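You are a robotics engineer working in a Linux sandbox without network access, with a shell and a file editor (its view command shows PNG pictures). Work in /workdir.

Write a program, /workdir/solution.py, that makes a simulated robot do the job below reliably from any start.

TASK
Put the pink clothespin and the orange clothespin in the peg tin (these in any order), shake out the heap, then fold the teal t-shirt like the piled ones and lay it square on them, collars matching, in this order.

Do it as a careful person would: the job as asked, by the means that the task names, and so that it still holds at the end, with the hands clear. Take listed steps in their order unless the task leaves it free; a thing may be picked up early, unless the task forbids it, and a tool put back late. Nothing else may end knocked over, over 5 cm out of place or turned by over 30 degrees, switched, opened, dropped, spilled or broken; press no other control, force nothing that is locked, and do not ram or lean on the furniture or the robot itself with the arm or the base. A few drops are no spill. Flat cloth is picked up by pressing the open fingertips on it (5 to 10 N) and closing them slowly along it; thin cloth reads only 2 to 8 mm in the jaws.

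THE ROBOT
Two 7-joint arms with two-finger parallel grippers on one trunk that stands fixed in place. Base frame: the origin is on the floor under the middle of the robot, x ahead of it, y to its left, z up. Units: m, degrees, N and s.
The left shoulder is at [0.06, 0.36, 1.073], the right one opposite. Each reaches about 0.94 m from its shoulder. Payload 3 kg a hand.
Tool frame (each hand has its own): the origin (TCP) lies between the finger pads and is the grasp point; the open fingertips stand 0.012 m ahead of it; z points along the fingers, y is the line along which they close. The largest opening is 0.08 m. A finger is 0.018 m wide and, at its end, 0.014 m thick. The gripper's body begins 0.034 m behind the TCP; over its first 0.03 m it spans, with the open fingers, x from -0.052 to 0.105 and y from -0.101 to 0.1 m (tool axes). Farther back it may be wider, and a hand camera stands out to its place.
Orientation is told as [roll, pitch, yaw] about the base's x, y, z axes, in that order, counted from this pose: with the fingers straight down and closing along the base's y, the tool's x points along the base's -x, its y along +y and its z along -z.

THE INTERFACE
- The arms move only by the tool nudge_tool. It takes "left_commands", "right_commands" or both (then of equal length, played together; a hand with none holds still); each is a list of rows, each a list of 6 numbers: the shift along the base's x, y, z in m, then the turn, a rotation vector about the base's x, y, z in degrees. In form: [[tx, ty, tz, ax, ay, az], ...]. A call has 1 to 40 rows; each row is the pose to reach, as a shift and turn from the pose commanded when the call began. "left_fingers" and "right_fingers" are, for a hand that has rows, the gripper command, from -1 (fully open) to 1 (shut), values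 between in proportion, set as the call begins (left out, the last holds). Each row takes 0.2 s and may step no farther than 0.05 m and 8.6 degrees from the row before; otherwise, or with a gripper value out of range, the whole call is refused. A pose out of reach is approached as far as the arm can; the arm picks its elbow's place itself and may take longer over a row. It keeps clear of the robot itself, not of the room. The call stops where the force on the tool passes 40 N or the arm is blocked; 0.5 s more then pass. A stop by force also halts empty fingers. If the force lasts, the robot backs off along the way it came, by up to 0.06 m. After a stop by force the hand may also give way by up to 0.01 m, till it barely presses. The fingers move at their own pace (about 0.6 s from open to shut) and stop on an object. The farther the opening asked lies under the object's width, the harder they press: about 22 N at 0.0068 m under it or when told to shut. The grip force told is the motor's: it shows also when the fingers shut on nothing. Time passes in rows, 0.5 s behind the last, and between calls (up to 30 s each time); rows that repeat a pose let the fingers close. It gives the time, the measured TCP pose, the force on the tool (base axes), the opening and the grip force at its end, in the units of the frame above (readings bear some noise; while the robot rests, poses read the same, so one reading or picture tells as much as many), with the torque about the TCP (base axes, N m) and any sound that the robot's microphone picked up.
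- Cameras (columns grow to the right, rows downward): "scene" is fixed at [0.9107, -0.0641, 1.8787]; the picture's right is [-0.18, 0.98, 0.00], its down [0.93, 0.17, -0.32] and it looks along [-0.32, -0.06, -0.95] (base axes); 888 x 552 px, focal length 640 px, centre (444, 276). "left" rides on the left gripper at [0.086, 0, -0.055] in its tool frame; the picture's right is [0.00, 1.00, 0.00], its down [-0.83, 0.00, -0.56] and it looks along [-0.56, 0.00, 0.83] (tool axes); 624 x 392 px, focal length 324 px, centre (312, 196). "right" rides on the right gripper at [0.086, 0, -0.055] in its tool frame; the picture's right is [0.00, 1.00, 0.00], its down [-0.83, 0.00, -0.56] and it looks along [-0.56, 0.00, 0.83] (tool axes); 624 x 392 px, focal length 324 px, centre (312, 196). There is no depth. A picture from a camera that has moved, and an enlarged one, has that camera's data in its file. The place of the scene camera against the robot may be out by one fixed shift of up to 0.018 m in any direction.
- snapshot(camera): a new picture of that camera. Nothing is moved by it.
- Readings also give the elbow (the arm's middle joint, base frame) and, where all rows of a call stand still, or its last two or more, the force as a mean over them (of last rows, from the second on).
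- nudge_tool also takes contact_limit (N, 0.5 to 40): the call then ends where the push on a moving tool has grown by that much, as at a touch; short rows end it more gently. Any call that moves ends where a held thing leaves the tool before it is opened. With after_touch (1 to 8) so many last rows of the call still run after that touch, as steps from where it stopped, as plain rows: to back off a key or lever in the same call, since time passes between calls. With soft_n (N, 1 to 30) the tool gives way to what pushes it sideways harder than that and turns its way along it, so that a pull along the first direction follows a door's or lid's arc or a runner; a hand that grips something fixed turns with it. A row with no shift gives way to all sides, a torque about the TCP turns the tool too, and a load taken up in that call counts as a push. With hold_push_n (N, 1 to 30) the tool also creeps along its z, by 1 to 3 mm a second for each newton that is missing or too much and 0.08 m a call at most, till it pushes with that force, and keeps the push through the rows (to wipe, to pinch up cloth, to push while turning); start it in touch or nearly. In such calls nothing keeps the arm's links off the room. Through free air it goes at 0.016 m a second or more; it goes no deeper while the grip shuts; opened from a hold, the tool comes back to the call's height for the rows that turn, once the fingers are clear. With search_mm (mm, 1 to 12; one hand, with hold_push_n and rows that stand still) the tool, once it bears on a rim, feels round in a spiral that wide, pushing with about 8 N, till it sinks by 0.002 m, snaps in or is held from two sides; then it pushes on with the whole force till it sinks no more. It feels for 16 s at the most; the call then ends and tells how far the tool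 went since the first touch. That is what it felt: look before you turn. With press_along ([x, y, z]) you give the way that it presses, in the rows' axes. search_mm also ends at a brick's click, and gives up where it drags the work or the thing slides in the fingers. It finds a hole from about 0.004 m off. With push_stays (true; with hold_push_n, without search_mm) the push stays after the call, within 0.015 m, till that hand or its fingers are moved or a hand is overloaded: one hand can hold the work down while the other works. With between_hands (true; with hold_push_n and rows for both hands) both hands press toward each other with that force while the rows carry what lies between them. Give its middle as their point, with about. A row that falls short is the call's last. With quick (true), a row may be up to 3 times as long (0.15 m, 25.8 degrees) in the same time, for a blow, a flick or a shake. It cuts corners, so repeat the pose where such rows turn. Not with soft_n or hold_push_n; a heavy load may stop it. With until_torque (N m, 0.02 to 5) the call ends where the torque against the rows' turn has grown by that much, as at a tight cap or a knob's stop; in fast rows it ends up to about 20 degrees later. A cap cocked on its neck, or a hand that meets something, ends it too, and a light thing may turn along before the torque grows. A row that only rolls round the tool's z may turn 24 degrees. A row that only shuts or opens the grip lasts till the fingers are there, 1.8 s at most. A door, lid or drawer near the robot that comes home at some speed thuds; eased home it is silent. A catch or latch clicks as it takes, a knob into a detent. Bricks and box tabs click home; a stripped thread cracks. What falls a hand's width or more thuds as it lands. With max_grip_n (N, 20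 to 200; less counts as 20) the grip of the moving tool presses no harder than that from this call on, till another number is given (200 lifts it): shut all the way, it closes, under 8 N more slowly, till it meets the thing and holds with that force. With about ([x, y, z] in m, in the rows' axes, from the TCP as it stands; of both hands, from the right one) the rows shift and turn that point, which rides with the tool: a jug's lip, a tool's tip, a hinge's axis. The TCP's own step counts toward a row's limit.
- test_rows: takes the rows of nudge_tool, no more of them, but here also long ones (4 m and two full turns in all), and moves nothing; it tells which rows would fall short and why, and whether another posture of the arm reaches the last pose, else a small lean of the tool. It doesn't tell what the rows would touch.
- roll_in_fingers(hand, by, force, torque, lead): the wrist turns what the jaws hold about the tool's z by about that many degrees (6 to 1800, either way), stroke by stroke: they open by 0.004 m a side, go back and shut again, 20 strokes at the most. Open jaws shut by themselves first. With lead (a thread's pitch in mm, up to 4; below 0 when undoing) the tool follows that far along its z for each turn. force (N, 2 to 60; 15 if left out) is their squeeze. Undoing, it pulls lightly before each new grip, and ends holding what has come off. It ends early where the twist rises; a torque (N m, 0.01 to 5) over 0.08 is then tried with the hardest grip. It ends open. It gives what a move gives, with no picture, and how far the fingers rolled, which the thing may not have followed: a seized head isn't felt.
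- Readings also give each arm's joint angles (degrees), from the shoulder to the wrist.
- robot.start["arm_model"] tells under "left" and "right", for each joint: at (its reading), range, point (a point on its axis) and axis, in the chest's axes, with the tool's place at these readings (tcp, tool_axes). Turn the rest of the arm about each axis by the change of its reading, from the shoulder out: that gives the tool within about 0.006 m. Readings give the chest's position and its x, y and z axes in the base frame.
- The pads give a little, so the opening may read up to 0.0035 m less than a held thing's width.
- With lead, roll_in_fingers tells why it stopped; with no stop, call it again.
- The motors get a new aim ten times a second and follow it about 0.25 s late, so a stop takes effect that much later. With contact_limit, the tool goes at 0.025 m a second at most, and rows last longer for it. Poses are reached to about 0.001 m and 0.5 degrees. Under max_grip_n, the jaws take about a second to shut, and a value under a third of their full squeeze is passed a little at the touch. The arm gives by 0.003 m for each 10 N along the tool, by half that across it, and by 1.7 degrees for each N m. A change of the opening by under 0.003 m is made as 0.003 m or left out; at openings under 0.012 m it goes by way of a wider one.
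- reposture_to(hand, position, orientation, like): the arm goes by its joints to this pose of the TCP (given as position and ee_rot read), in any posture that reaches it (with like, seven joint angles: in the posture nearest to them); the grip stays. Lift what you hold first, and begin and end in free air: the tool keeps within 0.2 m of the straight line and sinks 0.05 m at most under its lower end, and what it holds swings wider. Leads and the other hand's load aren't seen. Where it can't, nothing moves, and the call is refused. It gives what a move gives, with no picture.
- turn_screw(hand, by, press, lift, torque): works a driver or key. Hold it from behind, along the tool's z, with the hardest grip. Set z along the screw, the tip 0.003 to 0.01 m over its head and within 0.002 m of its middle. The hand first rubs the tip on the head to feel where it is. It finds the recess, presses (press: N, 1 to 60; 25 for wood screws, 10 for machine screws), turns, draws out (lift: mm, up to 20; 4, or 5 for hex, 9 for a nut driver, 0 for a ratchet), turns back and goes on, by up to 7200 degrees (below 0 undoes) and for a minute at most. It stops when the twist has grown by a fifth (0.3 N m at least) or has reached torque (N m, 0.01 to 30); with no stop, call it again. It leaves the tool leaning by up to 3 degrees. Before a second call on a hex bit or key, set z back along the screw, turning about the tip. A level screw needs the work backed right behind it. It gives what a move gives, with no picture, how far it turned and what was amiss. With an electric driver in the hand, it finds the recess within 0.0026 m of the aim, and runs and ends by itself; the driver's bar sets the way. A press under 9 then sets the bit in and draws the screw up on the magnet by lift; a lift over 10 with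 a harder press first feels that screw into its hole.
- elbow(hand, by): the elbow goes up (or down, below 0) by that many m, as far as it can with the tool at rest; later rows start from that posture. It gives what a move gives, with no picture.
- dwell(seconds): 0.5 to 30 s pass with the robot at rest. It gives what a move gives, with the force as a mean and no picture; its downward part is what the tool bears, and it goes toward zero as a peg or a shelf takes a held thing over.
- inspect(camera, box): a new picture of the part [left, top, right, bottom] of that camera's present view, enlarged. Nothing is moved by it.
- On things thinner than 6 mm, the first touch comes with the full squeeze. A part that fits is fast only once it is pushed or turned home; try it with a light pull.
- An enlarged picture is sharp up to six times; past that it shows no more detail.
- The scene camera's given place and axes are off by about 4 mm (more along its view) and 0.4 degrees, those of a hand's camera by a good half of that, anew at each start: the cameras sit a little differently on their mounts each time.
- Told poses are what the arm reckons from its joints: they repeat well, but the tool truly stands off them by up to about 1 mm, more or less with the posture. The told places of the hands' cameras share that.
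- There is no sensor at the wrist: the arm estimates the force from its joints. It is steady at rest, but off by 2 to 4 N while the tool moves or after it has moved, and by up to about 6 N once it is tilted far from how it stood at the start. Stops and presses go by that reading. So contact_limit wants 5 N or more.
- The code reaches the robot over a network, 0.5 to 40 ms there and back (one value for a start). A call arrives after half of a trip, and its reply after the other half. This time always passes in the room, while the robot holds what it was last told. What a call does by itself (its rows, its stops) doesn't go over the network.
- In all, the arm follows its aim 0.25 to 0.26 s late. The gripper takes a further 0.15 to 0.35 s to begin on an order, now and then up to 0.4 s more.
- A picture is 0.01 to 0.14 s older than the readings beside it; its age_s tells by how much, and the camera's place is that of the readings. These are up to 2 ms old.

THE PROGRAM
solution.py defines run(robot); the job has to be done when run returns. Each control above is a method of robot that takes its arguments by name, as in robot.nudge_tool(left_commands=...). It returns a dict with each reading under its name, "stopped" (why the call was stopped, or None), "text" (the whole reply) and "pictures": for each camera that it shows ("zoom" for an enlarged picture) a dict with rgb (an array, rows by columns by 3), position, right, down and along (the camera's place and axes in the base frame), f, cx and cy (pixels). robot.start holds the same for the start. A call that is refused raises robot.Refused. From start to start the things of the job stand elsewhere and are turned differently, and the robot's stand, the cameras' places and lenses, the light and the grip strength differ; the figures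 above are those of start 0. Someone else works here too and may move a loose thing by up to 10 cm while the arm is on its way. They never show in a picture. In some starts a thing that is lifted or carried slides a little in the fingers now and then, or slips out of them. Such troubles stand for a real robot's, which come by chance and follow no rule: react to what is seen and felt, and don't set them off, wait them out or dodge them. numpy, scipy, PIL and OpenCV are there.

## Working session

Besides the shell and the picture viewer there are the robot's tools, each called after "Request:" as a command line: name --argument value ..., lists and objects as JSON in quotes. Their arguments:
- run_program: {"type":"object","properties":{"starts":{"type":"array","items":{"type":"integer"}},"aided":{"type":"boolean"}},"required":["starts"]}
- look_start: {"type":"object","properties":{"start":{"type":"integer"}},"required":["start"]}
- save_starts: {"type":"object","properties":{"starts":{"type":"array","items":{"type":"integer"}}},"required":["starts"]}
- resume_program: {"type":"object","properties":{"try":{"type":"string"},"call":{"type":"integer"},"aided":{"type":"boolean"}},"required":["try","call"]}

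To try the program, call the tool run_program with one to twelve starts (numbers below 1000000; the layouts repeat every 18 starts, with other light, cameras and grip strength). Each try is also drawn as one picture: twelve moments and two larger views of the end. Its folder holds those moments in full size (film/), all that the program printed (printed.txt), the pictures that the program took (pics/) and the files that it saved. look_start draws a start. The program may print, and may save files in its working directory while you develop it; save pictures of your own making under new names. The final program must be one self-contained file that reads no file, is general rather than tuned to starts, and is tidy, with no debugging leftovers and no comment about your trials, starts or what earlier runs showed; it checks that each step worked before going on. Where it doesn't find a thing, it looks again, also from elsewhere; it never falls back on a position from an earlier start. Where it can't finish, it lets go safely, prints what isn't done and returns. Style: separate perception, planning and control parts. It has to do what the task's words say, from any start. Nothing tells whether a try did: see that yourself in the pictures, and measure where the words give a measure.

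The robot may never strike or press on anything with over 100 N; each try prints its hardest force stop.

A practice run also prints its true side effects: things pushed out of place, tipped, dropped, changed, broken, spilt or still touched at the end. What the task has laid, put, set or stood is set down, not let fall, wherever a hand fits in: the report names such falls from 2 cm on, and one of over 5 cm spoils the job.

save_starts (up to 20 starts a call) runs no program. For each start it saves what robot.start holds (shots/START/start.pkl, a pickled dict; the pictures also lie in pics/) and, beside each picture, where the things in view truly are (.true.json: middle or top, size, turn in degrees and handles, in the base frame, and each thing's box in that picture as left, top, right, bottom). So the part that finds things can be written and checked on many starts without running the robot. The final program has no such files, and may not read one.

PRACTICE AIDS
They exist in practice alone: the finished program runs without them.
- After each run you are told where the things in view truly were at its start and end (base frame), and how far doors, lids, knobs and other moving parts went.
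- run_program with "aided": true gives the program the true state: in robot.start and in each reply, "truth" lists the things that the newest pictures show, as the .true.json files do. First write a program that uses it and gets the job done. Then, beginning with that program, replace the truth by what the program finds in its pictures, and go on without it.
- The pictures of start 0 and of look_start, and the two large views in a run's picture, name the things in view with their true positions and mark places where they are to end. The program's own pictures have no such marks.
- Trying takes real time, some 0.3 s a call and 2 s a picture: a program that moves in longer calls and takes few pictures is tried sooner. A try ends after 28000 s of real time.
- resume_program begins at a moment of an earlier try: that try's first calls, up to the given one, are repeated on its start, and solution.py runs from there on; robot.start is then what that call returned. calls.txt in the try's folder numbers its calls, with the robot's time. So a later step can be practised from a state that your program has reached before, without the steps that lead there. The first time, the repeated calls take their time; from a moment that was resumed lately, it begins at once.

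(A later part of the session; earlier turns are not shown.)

Request:
run_program --starts '[0,1,2,3,4,5,7,8,9,13,14,17]' --aided true

```text
start 0: the program ran to its end; ended at 98 s after 89 calls; force stops 0; side effects: none; picture: runs/018_start0/film.png
truly, at the start (base frame, m): pink clothespin middle [0.677, -0.593, 0.758], turned -98.0 degrees; peg tin inside top [0.658, 0.321, 0.754], turned -101.0 degrees; orange clothespin middle [0.78, -0.57, 0.758], turned -90.0 degrees; teal t-shirt middle [0.724, 0.005, 0.791], its own corners (two of the hem, then the upper outer ends) [[0.629, -0.008, 0.759], [0.732, 0.027, 0.751], [0.638, -0.102, 0.758], [0.649, 0.069, 0.751]], the middle of its top edge [0.83, -0.029, 0.754], 12% lying open; folded beige t-shirt middle [0.765, -0.399, 0.779], turned -87.0 degrees
truly, at the end (base frame, m): pink clothespin middle [0.653, 0.339, 0.762], turned -97.0 degrees; peg tin inside top [0.658, 0.321, 0.754], turned -101.0 degrees; orange clothespin middle [0.78, -0.57, 0.758], turned -90.0 degrees; teal t-shirt middle [0.724, 0.005, 0.791], its own corners (two of the hem, then the upper outer ends) [[0.629, -0.008, 0.759], [0.732, 0.027, 0.751], [0.638, -0.102, 0.758], [0.649, 0.069, 0.751]], the middle of its top edge [0.83, -0.029, 0.754], 12% lying open; folded beige t-shirt middle [0.764, -0.397, 0.779], turned -88.0 degrees; folded grey t-shirt middle [0.77, -0.404, 0.759], turned -90.0 degrees; peg tin middle [0.658, 0.321, 0.767], turned -101.0 degrees
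{'half': 1, 'end': 'S'}
Trying again: the fingers came down on something
Trying again: the fingers came down on something
Trying again: the fingers came down on something
Trying again: the fingers came down on something
Trying again: the fingers came down on something
Trying again: the fingers came down on something
 924, in run
    try: _run(spy)
         ~~~~^^^^^
  File "solution.py", line 868, in run
    job.put_pins_in_tin()
    ~~~~~~~~~~~~~~~~~~~^^
  File "solution.py", line 626, in put_pins_in_tin
    raise Trouble("the pins are not both in the tin")
<run_path>.Trouble: the pins are not both in the tin

start 1: the program ran to its end; ended at 100 s after 72 calls; force stops 1, the hardest at 40 N; side effects: none; picture: runs/018_start1/film.png
truly, at the start (base frame, m): pink clothespin middle [0.633, -0.588, 0.758], turned -103.0 degrees; peg tin inside top [0.631, 0.297, 0.754], turned -87.0 degrees; orange clothespin middle [0.757, -0.592, 0.758], turned -94.0 degrees; teal t-shirt middle [0.724, 0.005, 0.791], its own corners (two of the hem, then the upper outer ends) [[0.629, -0.008, 0.759], [0.732, 0.027, 0.751], [0.638, -0.102, 0.758], [0.649, 0.069, 0.751]], the middle of its top edge [0.83, -0.029, 0.754], 12% lying open; peg tin middle [0.631, 0.297, 0.767], turned -87.0 degrees; folded beige t-shirt middle [0.765, -0.399, 0.779], turned -87.0 degrees
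truly, at the end (base frame, m): pink clothespin middle [0.628, 0.27, 0.762], turned -89.0 degrees; peg tin inside top [0.631, 0.297, 0.754], turned -87.0 degrees; orange clothespin middle [0.63, 0.306, 0.762], turned -89.0 degrees; teal t-shirt middle [0.724, 0.005, 0.791], its own corners (two of the hem, then the upper outer ends) [[0.629, -0.008, 0.759], [0.732, 0.027, 0.751], [0.638, -0.102, 0.758], [0.649, 0.069, 0.751]], the middle of its top edge [0.83, -0.029, 0.754], 12% lying open; folded grey t-shirt middle [0.77, -0.405, 0.759], turned -90.0 degrees; folded beige t-shirt middle [0.765, -0.399, 0.779], turned -87.0 degrees
{'half': 2, 'end': 'S'}
^^
  File "solution.py", line 502, in travel
    raise Trouble(f"a move was stopped ({stopped})")
<run_path>.Trouble: a move was stopped (stopped in row 18 (left hand): the force on the tool passed its limit at 40 N (the readings are from after the stop); the commanded pose is now the measured one)

start 2: the program ran to its end; ended at 101 s after 72 calls; force stops 1, the hardest at 40 N; side effects: none; picture: runs/018_start2/film.png
truly, at the start (base frame, m): pink clothespin middle [0.65, -0.58, 0.758], turned -80.0 degrees; peg tin inside top [0.659, 0.321, 0.754], turned -98.0 degrees; orange clothespin middle [0.763, -0.578, 0.758], turned -90.0 degrees; teal t-shirt middle [0.736, -0.025, 0.791], its own corners (two of the hem, then the upper outer ends) [[0.831, -0.012, 0.759], [0.728, -0.047, 0.751], [0.822, 0.082, 0.758], [0.811, -0.089, 0.751]], the middle of its top edge [0.63, 0.009, 0.754], 12% lying open; peg tin middle [0.659, 0.321, 0.767], turned -98.0 degrees
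truly, at the end (base frame, m): pink clothespin middle [0.658, 0.339, 0.762], turned -98.0 degrees; peg tin inside top [0.658, 0.315, 0.754], turned -99.0 degrees; orange clothespin middle [0.647, 0.286, 0.762], turned -100.0 degrees; teal t-shirt middle [0.736, -0.025, 0.791], its own corners (two of the hem, then the upper outer ends) [[0.831, -0.012, 0.759], [0.728, -0.047, 0.751], [0.822, 0.082, 0.758], [0.811, -0.089, 0.751]], the middle of its top edge [0.63, 0.009, 0.754], 12% lying open; folded grey t-shirt middle [0.77, -0.405, 0.759], turned -90.0 degrees; folded beige t-shirt middle [0.765, -0.398, 0.779], turned -88.0 degrees
{'half': 3, 'end': 'S'}
^^
  File "solution.py", line 502, in travel
    raise Trouble(f"a move was stopped ({stopped})")
<run_path>.Trouble: a move was stopped (stopped in row 18 (left hand): the force on the tool passed its limit at 40 N (the readings are from after the stop); the commanded pose is now the measured one)

start 3: the program ran to its end; ended at 113 s after 81 calls; force stops 1, the hardest at 40 N; side effects: none; picture: runs/018_start3/film.png
truly, at the start (base frame, m): pink clothespin middle [0.632, -0.586, 0.758], turned -86.0 degrees; peg tin inside top [0.659, 0.318, 0.754], turned -68.0 degrees; orange clothespin middle [0.747, -0.575, 0.758], turned -91.0 degrees; teal t-shirt middle [0.724, 0.005, 0.791], its own corners (two of the hem, then the upper outer ends) [[0.629, -0.008, 0.759], [0.732, 0.027, 0.751], [0.638, -0.102, 0.758], [0.649, 0.069, 0.751]], the middle of its top edge [0.83, -0.029, 0.754], 12% lying open; folded beige t-shirt middle [0.765, -0.399, 0.779], turned -87.0 degrees; folded grey t-shirt middle [0.77, -0.405, 0.759], turned -90.0 degrees; peg tin middle [0.659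, 0.318, 0.767], turned -68.0 degrees
truly, at the end (base frame, m): pink clothespin middle [0.659, 0.29, 0.762], turned -66.0 degrees; peg tin inside top [0.659, 0.318, 0.754], turned -68.0 degrees; orange clothespin middle [0.648, 0.326, 0.762], turned -71.0 degrees; teal t-shirt middle [0.724, 0.005, 0.791], its own corners (two of the hem, then the upper outer ends) [[0.629, -0.008, 0.759], [0.732, 0.027, 0.751], [0.638, -0.102, 0.758], [0.649, 0.069, 0.751]], the middle of its top edge [0.83, -0.029, 0.754], 12% lying open; folded grey t-shirt middle [0.77, -0.404, 0.759], turned -90.0 degrees; folded beige t-shirt middle [0.765, -0.398, 0.779], turned -87.0 degrees
{'half': 1, 'end': 'T'}
Trying again: the pink pin was missed
^^
  File "solution.py", line 502, in travel
    raise Trouble(f"a move was stopped ({stopped})")
<run_path>.Trouble: a move was stopped (stopped in row 18 (left hand): the force on the tool passed its limit at 40 N (the readings are from after the stop); the commanded pose is now the measured one)

start 4: the program ran to its end; ended at 148 s after 121 calls; force stops 1, the hardest at 40 N; side effects: none; picture: runs/018_start4/film.png
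truly, at the start (base frame, m): pink clothespin middle [0.643, -0.592, 0.758], turned -82.0 degrees; peg tin inside top [0.682, 0.314, 0.754], turned -106.0 degrees; orange clothespin middle [0.74, -0.591, 0.758], turned -93.0 degrees; teal t-shirt middle [0.736, -0.025, 0.791], its own corners (two of the hem, then the upper outer ends) [[0.831, -0.012, 0.759], [0.728, -0.047, 0.751], [0.822, 0.082, 0.758], [0.811, -0.089, 0.751]], the middle of its top edge [0.63, 0.009, 0.754], 12% lying open; folded beige t-shirt middle [0.76, -0.366, 0.779], turned -88.0 degrees; folded grey t-shirt middle [0.766, -0.373, 0.759], turned -91.0 degrees
truly, at the end (base frame, m): pink clothespin middle [0.68, 0.331, 0.762], turned -104.0 degrees; peg tin inside top [0.682, 0.314, 0.754], turned -106.0 degrees; orange clothespin middle [0.669, 0.293, 0.762], turned -102.0 degrees; teal t-shirt middle [0.735, -0.026, 0.789], its own corners (two of the hem, then the upper outer ends) [[0.831, -0.012, 0.759], [0.728, -0.047, 0.751], [0.822, 0.083, 0.758], [0.812, -0.089, 0.751]], the middle of its top edge [0.63, 0.009, 0.754], 12% lying open; folded grey t-shirt middle [0.766, -0.373, 0.759], turned -91.0 degrees; folded beige t-shirt middle [0.76, -0.366, 0.779], turned -88.0 degrees
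{'half': 2, 'end': 'T'}
Trying again: the orange pin was missed
^^
  File "solution.py", line 502, in travel
    raise Trouble(f"a move was stopped ({stopped})")
<run_path>.Trouble: a move was stopped (stopped in row 18 (left hand): the force on the tool passed its limit at 40 N (the readings are from after the stop); the commanded pose is now the measured one)

start 5: the program ran to its end; ended at 103 s after 84 calls; force stops 1, the hardest at 40 N; side effects: none; picture: runs/018_start5/film.png
truly, at the start (base frame, m): pink clothespin middle [0.664, -0.587, 0.758], turned -85.0 degrees; peg tin inside top [0.679, 0.298, 0.754], turned -84.0 degrees; orange clothespin middle [0.772, -0.595, 0.758], turned -84.0 degrees; teal t-shirt middle [0.736, -0.025, 0.791], its own corners (two of the hem, then the upper outer ends) [[0.831, -0.012, 0.759], [0.728, -0.047, 0.751], [0.822, 0.082, 0.758], [0.811, -0.089, 0.751]], the middle of its top edge [0.63, 0.009, 0.754], 12% lying open; folded beige t-shirt middle [0.765, -0.399, 0.779], turned -87.0 degrees; folded grey t-shirt middle [0.77, -0.405, 0.759], turned -90.0 degrees; peg tin middle [0.679, 0.298, 0.767], turned -84.0 degrees
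truly, at the end (base frame, m): pink clothespin middle [0.678, 0.277, 0.762], turned -84.0 degrees; peg tin inside top [0.679, 0.298, 0.754], turned -84.0 degrees; orange clothespin middle [0.672, 0.312, 0.762], turned -90.0 degrees; teal t-shirt middle [0.736, -0.025, 0.791], its own corners (two of the hem, then the upper outer ends) [[0.831, -0.012, 0.759], [0.728, -0.047, 0.751], [0.822, 0.082, 0.758], [0.811, -0.089, 0.751]], the middle of its top edge [0.63, 0.009, 0.754], 12% lying open; folded grey t-shirt middle [0.77, -0.405, 0.759], turned -90.0 degrees; folded beige t-shirt middle [0.765, -0.399, 0.779], turned -87.0 degrees
{'half': 3, 'end': 'T'}
^^
  File "solution.py", line 502, in travel
    raise Trouble(f"a move was stopped ({stopped})")
<run_path>.Trouble: a move was stopped (stopped in row 18 (left hand): the force on the tool passed its limit at 40 N (the readings are from after the stop); the commanded pose is now the measured one)

start 7: the program ran to its end; ended at 97 s after 72 calls; force stops 1, the hardest at 40 N; side effects: none; picture: runs/018_start7/film.png
truly, at the start (base frame, m): pink clothespin middle [0.642, -0.59, 0.758], turned -80.0 degrees; peg tin inside top [0.639, 0.294, 0.754], turned -74.0 degrees; orange clothespin middle [0.75, -0.579, 0.758], turned -81.0 degrees; teal t-shirt middle [0.724, 0.005, 0.791], its own corners (two of the hem, then the upper outer ends) [[0.629, -0.008, 0.759], [0.732, 0.027, 0.751], [0.638, -0.102, 0.758], [0.649, 0.069, 0.751]], the middle of its top edge [0.83, -0.029, 0.754], 12% lying open; folded beige t-shirt middle [0.762, -0.393, 0.779], turned -88.0 degrees; folded grey t-shirt middle [0.769, -0.4, 0.759], turned -91.0 degrees
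truly, at the end (base frame, m): pink clothespin middle [0.64, 0.275, 0.762], turned -76.0 degrees; peg tin inside top [0.639, 0.294, 0.754], turned -74.0 degrees; orange clothespin middle [0.629, 0.308, 0.762], turned -77.0 degrees; teal t-shirt middle [0.724, 0.005, 0.791], its own corners (two of the hem, then the upper outer ends) [[0.629, -0.008, 0.759], [0.732, 0.027, 0.751], [0.638, -0.102, 0.758], [0.649, 0.069, 0.751]], the middle of its top edge [0.83, -0.029, 0.754], 12% lying open; folded grey t-shirt middle [0.769, -0.4, 0.759], turned -91.0 degrees; folded beige t-shirt middle [0.762, -0.393, 0.779], turned -88.0 degrees
{'half': 1, 'end': 'I'}
^^
  File "solution.py", line 502, in travel
    raise Trouble(f"a move was stopped ({stopped})")
<run_path>.Trouble: a move was stopped (stopped in row 18 (left hand): the force on the tool passed its limit at 40 N (the readings are from after the stop); the commanded pose is now the measured one)

start 8: the program ran to its end; ended at 129 s after 99 calls; force stops 1, the hardest at 40 N; side effects: none; picture: runs/018_start8/film.png
truly, at the start (base frame, m): pink clothespin middle [0.657, -0.573, 0.758], turned -93.0 degrees; peg tin inside top [0.678, 0.317, 0.754], turned -120.0 degrees; orange clothespin middle [0.774, -0.589, 0.758], turned -88.0 degrees; teal t-shirt middle [0.736, -0.025, 0.791], its own corners (two of the hem, then the upper outer ends) [[0.831, -0.012, 0.759], [0.728, -0.047, 0.751], [0.822, 0.082, 0.758], [0.811, -0.089, 0.751]], the middle of its top edge [0.63, 0.009, 0.754], 12% lying open; peg tin middle [0.678, 0.317, 0.767], turned -120.0 degrees
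truly, at the end (base frame, m): pink clothespin middle [0.683, 0.336, 0.762], turned -120.0 degrees; peg tin inside top [0.678, 0.317, 0.754], turned -120.0 degrees; orange clothespin middle [0.668, 0.294, 0.762], turned -117.0 degrees; teal t-shirt middle [0.736, -0.025, 0.791], its own corners (two of the hem, then the upper outer ends) [[0.831, -0.012, 0.759], [0.728, -0.047, 0.751], [0.822, 0.082, 0.758], [0.811, -0.089, 0.751]], the middle of its top edge [0.63, 0.009, 0.754], 12% lying open; folded grey t-shirt middle [0.765, -0.402, 0.759], turned -90.0 degrees; folded beige t-shirt middle [0.759, -0.396, 0.779], turned -88.0 degrees
{'half': 2, 'end': 'I'}
Trying again: the fingers came down on something
Trying again: the fingers came down on something
Trying again: the fingers came down on something
^^
  File "solution.py", line 502, in travel
    raise Trouble(f"a move was stopped ({stopped})")
<run_path>.Trouble: a move was stopped (stopped in row 18 (left hand): the force on the tool passed its limit at 40 N (the readings are from after the stop); the commanded pose is now the measured one)

start 9: the program ran to its end; ended at 105 s after 102 calls; force stops 0; side effects: none; picture: runs/018_start9/film.png
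truly, at the start (base frame, m): pink clothespin middle [0.673, -0.58, 0.758], turned -90.0 degrees; peg tin inside top [0.645, 0.303, 0.754], turned -101.0 degrees; orange clothespin middle [0.775, -0.579, 0.758], turned -86.0 degrees; teal t-shirt middle [0.724, 0.005, 0.791], its own corners (two of the hem, then the upper outer ends) [[0.629, -0.008, 0.759], [0.732, 0.027, 0.751], [0.638, -0.102, 0.758], [0.649, 0.069, 0.751]], the middle of its top edge [0.83, -0.029, 0.754], 12% lying open; folded beige t-shirt middle [0.753, -0.388, 0.779], turned -87.0 degrees; folded grey t-shirt middle [0.758, -0.393, 0.759], turned -90.0 degrees
truly, at the end (base frame, m): pink clothespin middle [0.644, 0.322, 0.762], turned -101.0 degrees; peg tin inside top [0.645, 0.303, 0.754], turned -101.0 degrees; orange clothespin middle [0.679, -0.268, 0.797], turned -87.0 degrees; teal t-shirt middle [0.724, 0.005, 0.791], its own corners (two of the hem, then the upper outer ends) [[0.629, -0.008, 0.759], [0.732, 0.027, 0.751], [0.638, -0.102, 0.758], [0.649, 0.069, 0.751]], the middle of its top edge [0.83, -0.029, 0.754], 12% lying open; folded beige t-shirt middle [0.753, -0.388, 0.779], turned -87.0 degrees; folded grey t-shirt middle [0.758, -0.393, 0.759], turned -90.0 degrees; peg tin middle [0.645, 0.303, 0.767], turned -101.0 degrees
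{'half': 3, 'end': 'I'}
Trying again: a move was stopped (stopped in row 16 (right hand): the held thing left the tool; the commanded pose is now the measured one)
Trying again: the orange pin is no longer where it was
Trying again: the orange pin is no longer where it was
Trying again: the orange pin is no longer where it was
Trying again: the orange pin is no longer where it was
Trying again: the orange pin is no longer where it was
 924, in run
    try: _run(spy)
         ~~~~^^^^^
  File "solution.py", line 868, in run
    job.put_pins_in_tin()
    ~~~~~~~~~~~~~~~~~~~^^
  File "solution.py", line 626, in put_pins_in_tin
    raise Trouble("the pins are not both in the tin")
<run_path>.Trouble: the pins are not both in the tin

start 13: the program ran to its end; ended at 117 s after 114 calls; force stops 0; side effects: none; picture: runs/018_start13/film.png
truly, at the start (base frame, m): pink clothespin middle [0.658, -0.577, 0.758], turned -90.0 degrees; peg tin inside top [0.657, 0.295, 0.754], turned -120.0 degrees; orange clothespin middle [0.763, -0.59, 0.758], turned -82.0 degrees; teal t-shirt middle [0.736, -0.025, 0.791], its own corners (two of the hem, then the upper outer ends) [[0.831, -0.012, 0.759], [0.728, -0.047, 0.751], [0.822, 0.082, 0.758], [0.811, -0.089, 0.751]], the middle of its top edge [0.63, 0.009, 0.754], 12% lying open; folded beige t-shirt middle [0.765, -0.399, 0.779], turned -87.0 degrees; folded grey t-shirt middle [0.77, -0.405, 0.759], turned -90.0 degrees
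truly, at the end (base frame, m): pink clothespin middle [0.597, -0.24, 0.758], turned -96.0 degrees; peg tin inside top [0.657, 0.295, 0.754], turned -120.0 degrees; orange clothespin middle [0.763, -0.59, 0.758], turned -82.0 degrees; teal t-shirt middle [0.736, -0.025, 0.791], its own corners (two of the hem, then the upper outer ends) [[0.831, -0.012, 0.759], [0.728, -0.047, 0.751], [0.822, 0.082, 0.758], [0.811, -0.089, 0.751]], the middle of its top edge [0.63, 0.009, 0.754], 12% lying open; peg tin middle [0.657, 0.295, 0.767], turned -120.0 degrees; folded beige t-shirt middle [0.765, -0.399, 0.779], turned -87.0 degrees; folded grey t-shirt middle [0.77, -0.405, 0.759], turned -90.0 degrees
{'half': 1, 'end': 'S'}
Trying again: the pink pin was missed
Trying again: the fingers came down on something
Trying again: the fingers came down on something
Trying again: the fingers came down on something
Trying again: the fingers came down on something
Trying again: the fingers came down on something
Trying again: the fingers came down on something
 924, in run
    try: _run(spy)
         ~~~~^^^^^
  File "solution.py", line 868, in run
    job.put_pins_in_tin()
    ~~~~~~~~~~~~~~~~~~~^^
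  File "solution.py", line 626, in put_pins_in_tin
    raise Trouble("the pins are not both in the tin")
<run_path>.Trouble: the pins are not both in the tin

start 14: the program ran to its end; ended at 106 s after 84 calls; force stops 1, the hardest at 40 N; side effects: none; picture: runs/018_start14/film.png
truly, at the start (base frame, m): pink clothespin middle [0.648, -0.595, 0.758], turned -94.0 degrees; peg tin inside top [0.673, 0.291, 0.754], turned -62.0 degrees; orange clothespin middle [0.76, -0.597, 0.758], turned -90.0 degrees; teal t-shirt middle [0.736, -0.025, 0.791], its own corners (two of the hem, then the upper outer ends) [[0.831, -0.012, 0.759], [0.728, -0.047, 0.751], [0.822, 0.082, 0.758], [0.811, -0.089, 0.751]], the middle of its top edge [0.63, 0.009, 0.754], 12% lying open; folded beige t-shirt middle [0.765, -0.399, 0.779], turned -87.0 degrees
truly, at the end (base frame, m): pink clothespin middle [0.68, 0.262, 0.762], turned -58.0 degrees; peg tin inside top [0.673, 0.291, 0.754], turned -62.0 degrees; orange clothespin middle [0.661, 0.295, 0.762], turned -61.0 degrees; teal t-shirt middle [0.736, -0.025, 0.791], its own corners (two of the hem, then the upper outer ends) [[0.831, -0.012, 0.759], [0.728, -0.047, 0.751], [0.822, 0.082, 0.758], [0.811, -0.089, 0.751]], the middle of its top edge [0.63, 0.009, 0.754], 12% lying open; folded grey t-shirt middle [0.77, -0.405, 0.759], turned -90.0 degrees; folded beige t-shirt middle [0.765, -0.399, 0.779], turned -87.0 degrees
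{'half': 2, 'end': 'S'}
^^
  File "solution.py", line 502, in travel
    raise Trouble(f"a move was stopped ({stopped})")
<run_path>.Trouble: a move was stopped (stopped in row 18 (left hand): the force on the tool passed its limit at 40 N (the readings are from after the stop); the commanded pose is now the measured one)

start 17: the program ran to its end; ended at 100 s after 97 calls; force stops 0; side effects: none; picture: runs/018_start17/film.png
truly, at the start (base frame, m): pink clothespin middle [0.649, -0.581, 0.758], turned -94.0 degrees; peg tin inside top [0.642, 0.323, 0.754], turned -105.0 degrees; orange clothespin middle [0.771, -0.591, 0.758], turned -98.0 degrees; teal t-shirt middle [0.736, -0.025, 0.791], its own corners (two of the hem, then the upper outer ends) [[0.831, -0.012, 0.759], [0.728, -0.047, 0.751], [0.822, 0.082, 0.758], [0.811, -0.089, 0.751]], the middle of its top edge [0.63, 0.009, 0.754], 12% lying open; peg tin middle [0.642, 0.323, 0.767], turned -105.0 degrees
truly, at the end (base frame, m): pink clothespin middle [0.642, 0.341, 0.762], turned -103.0 degrees; peg tin inside top [0.642, 0.323, 0.754], turned -105.0 degrees; orange clothespin middle [0.866, -0.588, 0.758], turned -98.0 degrees; teal t-shirt middle [0.736, -0.025, 0.791], its own corners (two of the hem, then the upper outer ends) [[0.831, -0.012, 0.759], [0.728, -0.047, 0.751], [0.822, 0.082, 0.758], [0.811, -0.089, 0.751]], the middle of its top edge [0.63, 0.009, 0.754], 12% lying open; folded beige t-shirt middle [0.765, -0.399, 0.779], turned -87.0 degrees; peg tin middle [0.642, 0.323, 0.767], turned -105.0 degrees; folded grey t-shirt middle [0.77, -0.405, 0.759], turned -90.0 degrees
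{'half': 3, 'end': 'S'}
Trying again: the orange pin was missed
Trying again: the orange pin is no longer where it was
Trying again: the orange pin is no longer where it was
Trying again: the orange pin is no longer where it was
Trying again: the orange pin is no longer where it was
Trying again: the orange pin is no longer where it was
 924, in run
    try: _run(spy)
         ~~~~^^^^^
  File "solution.py", line 868, in run
    job.put_pins_in_tin()
    ~~~~~~~~~~~~~~~~~~~^^
  File "solution.py", line 626, in put_pins_in_tin
    raise Trouble("the pins are not both in the tin")
<run_path>.Trouble: the pins are not both in the tin
```

```bash
cd /workdir; for n in 1 7; do tail -22 runs/018_start$n/log.txt | cut -c1-220 | head -12; done; echo; for n in 0 8 13; do echo == $n; grep -B0 -A2 "pick_pin" runs/018_start$n/log.txt | grep -v "^     l" | cut -c1-200 | tail -14; done; grep -h "PILE\|LOBE" runs/018*/log.txt
```

```text
#69 PIC right look:560 [{"name": "pink clothespin", "centre": [0.628, 0.27, 0.762], "yaw": -89.0}, {"name": "peg tin inside", "top": [0.631, 0.297, 0.754], "yaw": -87.0}, {"name": "orange clothespin", "centre": [0.63, 0.
#70 [95.0s rt166] look_from:570 search:579 stop=None
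     l [0.5497, 0.2601, 1.0198] [0.0, 0.0, -0.1] F [0.3, 0.3, 0.1] gap 0.0258 q [15.2, -4.7, -3.6, 132.1, -0.4, 52.6, 11.8]
     r [0.6077, -0.4323, 1.3492] [-0.3, 14.5, 0.0] F [1.7, -0.3, 0.2] gap 0.0319 q [-1.0, 31.2, -13.9, 28.0, 4.9, 135.6, -10.8]
#71 PIC right look:560 [{"name": "pink clothespin", "centre": [0.628, 0.27, 0.762], "yaw": -89.0}, {"name": "peg tin inside", "top": [0.631, 0.297, 0.754], "yaw": -87.0}, {"name": "orange clothespin", "centre": [0.63, 0.
#72 [99.6s rt172] slide_pile:683 run:870 stop=stopped in row 18 (left hand): the force on the tool passed its limit at 40 N (the readings are from after the stop); the commanded pose is now the measured one
     l [0.601, -0.2284, 0.7711] [26.2, -20.9, -91.8] F [-3.6, -0.3, 2.8] gap 0.0034 q [43.2, 61.4, 2.2, 79.0, -37.6, 8.5, -7.4]
     r [0.6487, -0.5887, 0.7719] [0.5, -25.2, 93.5] F [-0.3, 5.0, 0.8] gap 0.0502 q [-22.6, 46.7, -4.2, 93.7, 29.8, 57.1, -139.7]
Traceback (most recent call last):
  File "solution.py", line 924, in run
    try: _run(spy)
         ~~~~^^^^^
#69 PIC right look:560 [{"name": "pink clothespin", "centre": [0.64, 0.275, 0.762], "yaw": -76.0}, {"name": "peg tin inside", "top": [0.639, 0.294, 0.754], "yaw": -74.0}, {"name": "orange clothespin", "centre": [0.629, 0
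#70 [92.1s rt152] look_from:570 search:579 stop=None
     l [0.5505, 0.2604, 1.0197] [0.0, -0.2, 0.1] F [0.6, -1.8, 0.8] gap 0.026 q [22.9, -4.7, -11.3, 132.1, -1.2, 52.3, 12.5]
     r [0.6065, -0.4318, 1.3503] [-0.1, 14.5, 0.3] F [1.0, 0.3, -0.8] gap 0.032 q [-0.7, 31.0, -14.7, 28.1, 5.4, 135.7, -11.2]
#71 PIC right look:560 [{"name": "pink clothespin", "centre": [0.64, 0.275, 0.762], "yaw": -76.0}, {"name": "peg tin inside", "top": [0.639, 0.294, 0.754], "yaw": -74.0}, {"name": "orange clothespin", "centre": [0.629, 0
#72 [96.8s rt157] slide_pile:683 run:870 stop=stopped in row 18 (left hand): the force on the tool passed its limit at 40 N (the readings are from after the stop); the commanded pose is now the measured one
     l [0.5983, -0.2213, 0.7705] [25.4, -21.2, -91.3] F [-0.2, 1.8, -0.6] gap 0.0037 q [46.2, 60.1, -1.4, 82.3, -27.6, 5.9, -14.1]
     r [0.6421, -0.5779, 0.7701] [0.3, -24.9, 93.5] F [1.4, -0.2, 0.7] gap 0.05 q [-20.9, 45.2, -5.2, 96.8, 31.3, 55.4, -140.5]
Traceback (most recent call last):
  File "solution.py", line 924, in run
    try: _run(spy)
         ~~~~^^^^^

== 0
     r [0.7816, -0.5671, 0.8699] [0.1, 0.1, -0.6] F [0.4, 1.0, -1.4] gap 0.032 q [-10.9, 50.2, -7.5, 72.5, 6.8, 57.9, -18.7]
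--
#76 [83.8s rt144] pick_pin:641 pass_pin_over:662 stop=None
     r [0.7807, -0.5687, 0.8106] [0.0, 0.0, 0.7] F [1.9, -0.1, 1.0] gap 0.032 q [-11.5, 55.7, -6.7, 71.8, 6.9, 53.0, -20.2]
#77 [85.8s rt146] pick_pin:642 pass_pin_over:662 stop=stopped in row 1 (right hand): the force on the tool changed by as much as was asked; the commanded pose now lies on the row's line, as far along 
     r [0.7806, -0.5683, 0.782] [0.1, 0.0, 1.2] F [-0.1, 0.5, -0.5] gap 0.032 q [-11.8, 58.7, -6.2, 70.6, 7.0, 51.1, -20.7]
--
#83 [92.1s rt155] pick_pin:635 pass_pin_over:662 stop=None
     r [0.7802, -0.5674, 0.8697] [-0.1, 0.1, -0.2] F [1.0, 0.1, -2.6] gap 0.032 q [-11.4, 49.8, -6.6, 73.2, 5.8, 57.4, -18.6]
--
#85 [93.2s rt157] pick_pin:641 pass_pin_over:662 stop=None
     r [0.7806, -0.5681, 0.8098] [-0.1, 0.1, -0.2] F [2.4, 1.3, -0.5] gap 0.032 q [-11.8, 55.6, -6.1, 72.0, 6.1, 52.8, -18.7]
#86 [95.3s rt161] pick_pin:642 pass_pin_over:662 stop=stopped in row 1 (right hand): the force on the tool changed by as much as was asked; the commanded pose now lies on the row's line, as far along 
     r [0.7806, -0.5682, 0.782] [-0.1, 0.1, -0.2] F [2.3, 0.6, 1.6] gap 0.032 q [-12.1, 58.6, -5.8, 70.8, 6.2, 51.0, -18.8]
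== 8
#70 [84.8s rt144] pick_pin:649 pass_pin_over:662 stop=None
     r [0.7755, -0.5897, 0.8695] [0.1, 0.0, 2.1] F [-1.1, 0.6, -0.7] gap 0.0139 q [-10.9, 50.4, -10.0, 72.4, 9.1, 57.9, -24.3]
--
#79 [102.4s rt175] pick_pin:635 put_pins_in_tin:620 stop=None
     r [0.5492, -0.4501, 1.05] [0.1, -0.1, 0.3] F [0.3, -0.5, 1.0] gap 0.032 q [8.5, -7.6, -18.5, 130.2, -2.7, 56.9, -8.7]
--
#81 [103.5s rt177] pick_pin:641 put_pins_in_tin:620 stop=None
     r [0.5489, -0.45, 1.0502] [0.1, -0.1, 0.3] F [-0.3, 0.2, 1.9] gap 0.032 q [8.5, -7.6, -18.5, 130.2, -2.8, 56.9, -8.7]
#82 [105.8s rt180] pick_pin:642 put_pins_in_tin:620 stop=None
     r [0.5491, -0.4501, 1.0501] [0.1, -0.1, 0.3] F [-0.1, 1.1, 1.3] gap 0.032 q [8.5, -7.6, -18.5, 130.2, -2.7, 56.9, -8.7]
#83 [108.2s rt183] pick_pin:645 put_pins_in_tin:620 stop=None
     r [0.5492, -0.4501, 1.05] [0.1, -0.1, 0.3] F [-0.1, 1.2, 1.3] gap 0.032 q [8.5, -7.6, -18.5, 130.2, -2.7, 56.9, -8.7]
#84 [109.3s rt186] pick_pin:649 put_pins_in_tin:620 stop=None
     r [0.5494, -0.4501, 1.0499] [0.1, -0.1, 0.3] F [0.8, 2.0, -0.2] gap 0.032 q [8.5, -7.6, -18.5, 130.2, -2.7, 56.9, -8.7]
== 13
     r [0.5946, -0.2415, 0.8711] [-0.1, -0.2, -2.1] F [2.1, 0.3, -1.0] gap 0.0324 q [9.0, 17.8, 3.5, 128.0, -2.1, 34.1, 16.1]
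--
#97 [101.4s rt179] pick_pin:641 pass_pin_over:662 stop=None
     r [0.596, -0.2409, 0.811] [0.1, -0.4, -7.0] F [-0.3, 1.7, -0.3] gap 0.0324 q [10.2, 25.8, 2.2, 127.2, -2.2, 26.7, 21.1]
#98 [102.7s rt182] pick_pin:642 pass_pin_over:662 stop=stopped in row 1 (right hand): the force on the tool changed by as much as was asked; the commanded pose now lies on the row's line, as far along
     r [0.5955, -0.2409, 0.8001] [0.0, -0.4, -7.0] F [2.4, -0.5, 1.2] gap 0.0324 q [10.3, 27.2, 2.0, 127.0, -2.4, 25.5, 21.2]
--
#108 [112.7s rt198] pick_pin:635 pass_pin_over:662 stop=None
     r [0.5951, -0.2406, 0.8698] [-0.1, 0.1, -1.8] F [0.9, -0.8, -1.4] gap 0.0324 q [8.3, 18.1, 4.2, 127.7, -2.5, 34.4, 16.1]
--
#110 [113.7s rt200] pick_pin:641 pass_pin_over:662 stop=None
     r [0.5969, -0.2405, 0.8105] [-0.1, 0.3, -5.9] F [0.3, -0.5, 0.7] gap 0.0324 q [9.3, 26.1, 3.0, 126.5, -2.8, 27.8, 20.4]
#111 [114.9s rt203] pick_pin:642 pass_pin_over:662 stop=stopped in row 1 (right hand): the force on the tool changed by as much as was asked; the commanded pose now lies on the row's line, as far alon
     r [0.597, -0.2402, 0.7998] [-0.1, 0.2, -5.8] F [1.4, 1.4, -0.7] gap 0.0324 q [9.5, 27.6, 2.8, 126.2, -3.0, 26.6, 20.6]
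    job.slide_pile(TURNED_PILE)
    job.slide_pile(TURNED_PILE)
    job.slide_pile(TURNED_PILE)
    job.slide_pile(TURNED_PILE)
    job.slide_pile(TURNED_PILE)
    job.slide_pile(TURNED_PILE)
    job.slide_pile(TURNED_PILE)
    job.slide_pile(TURNED_PILE)
```

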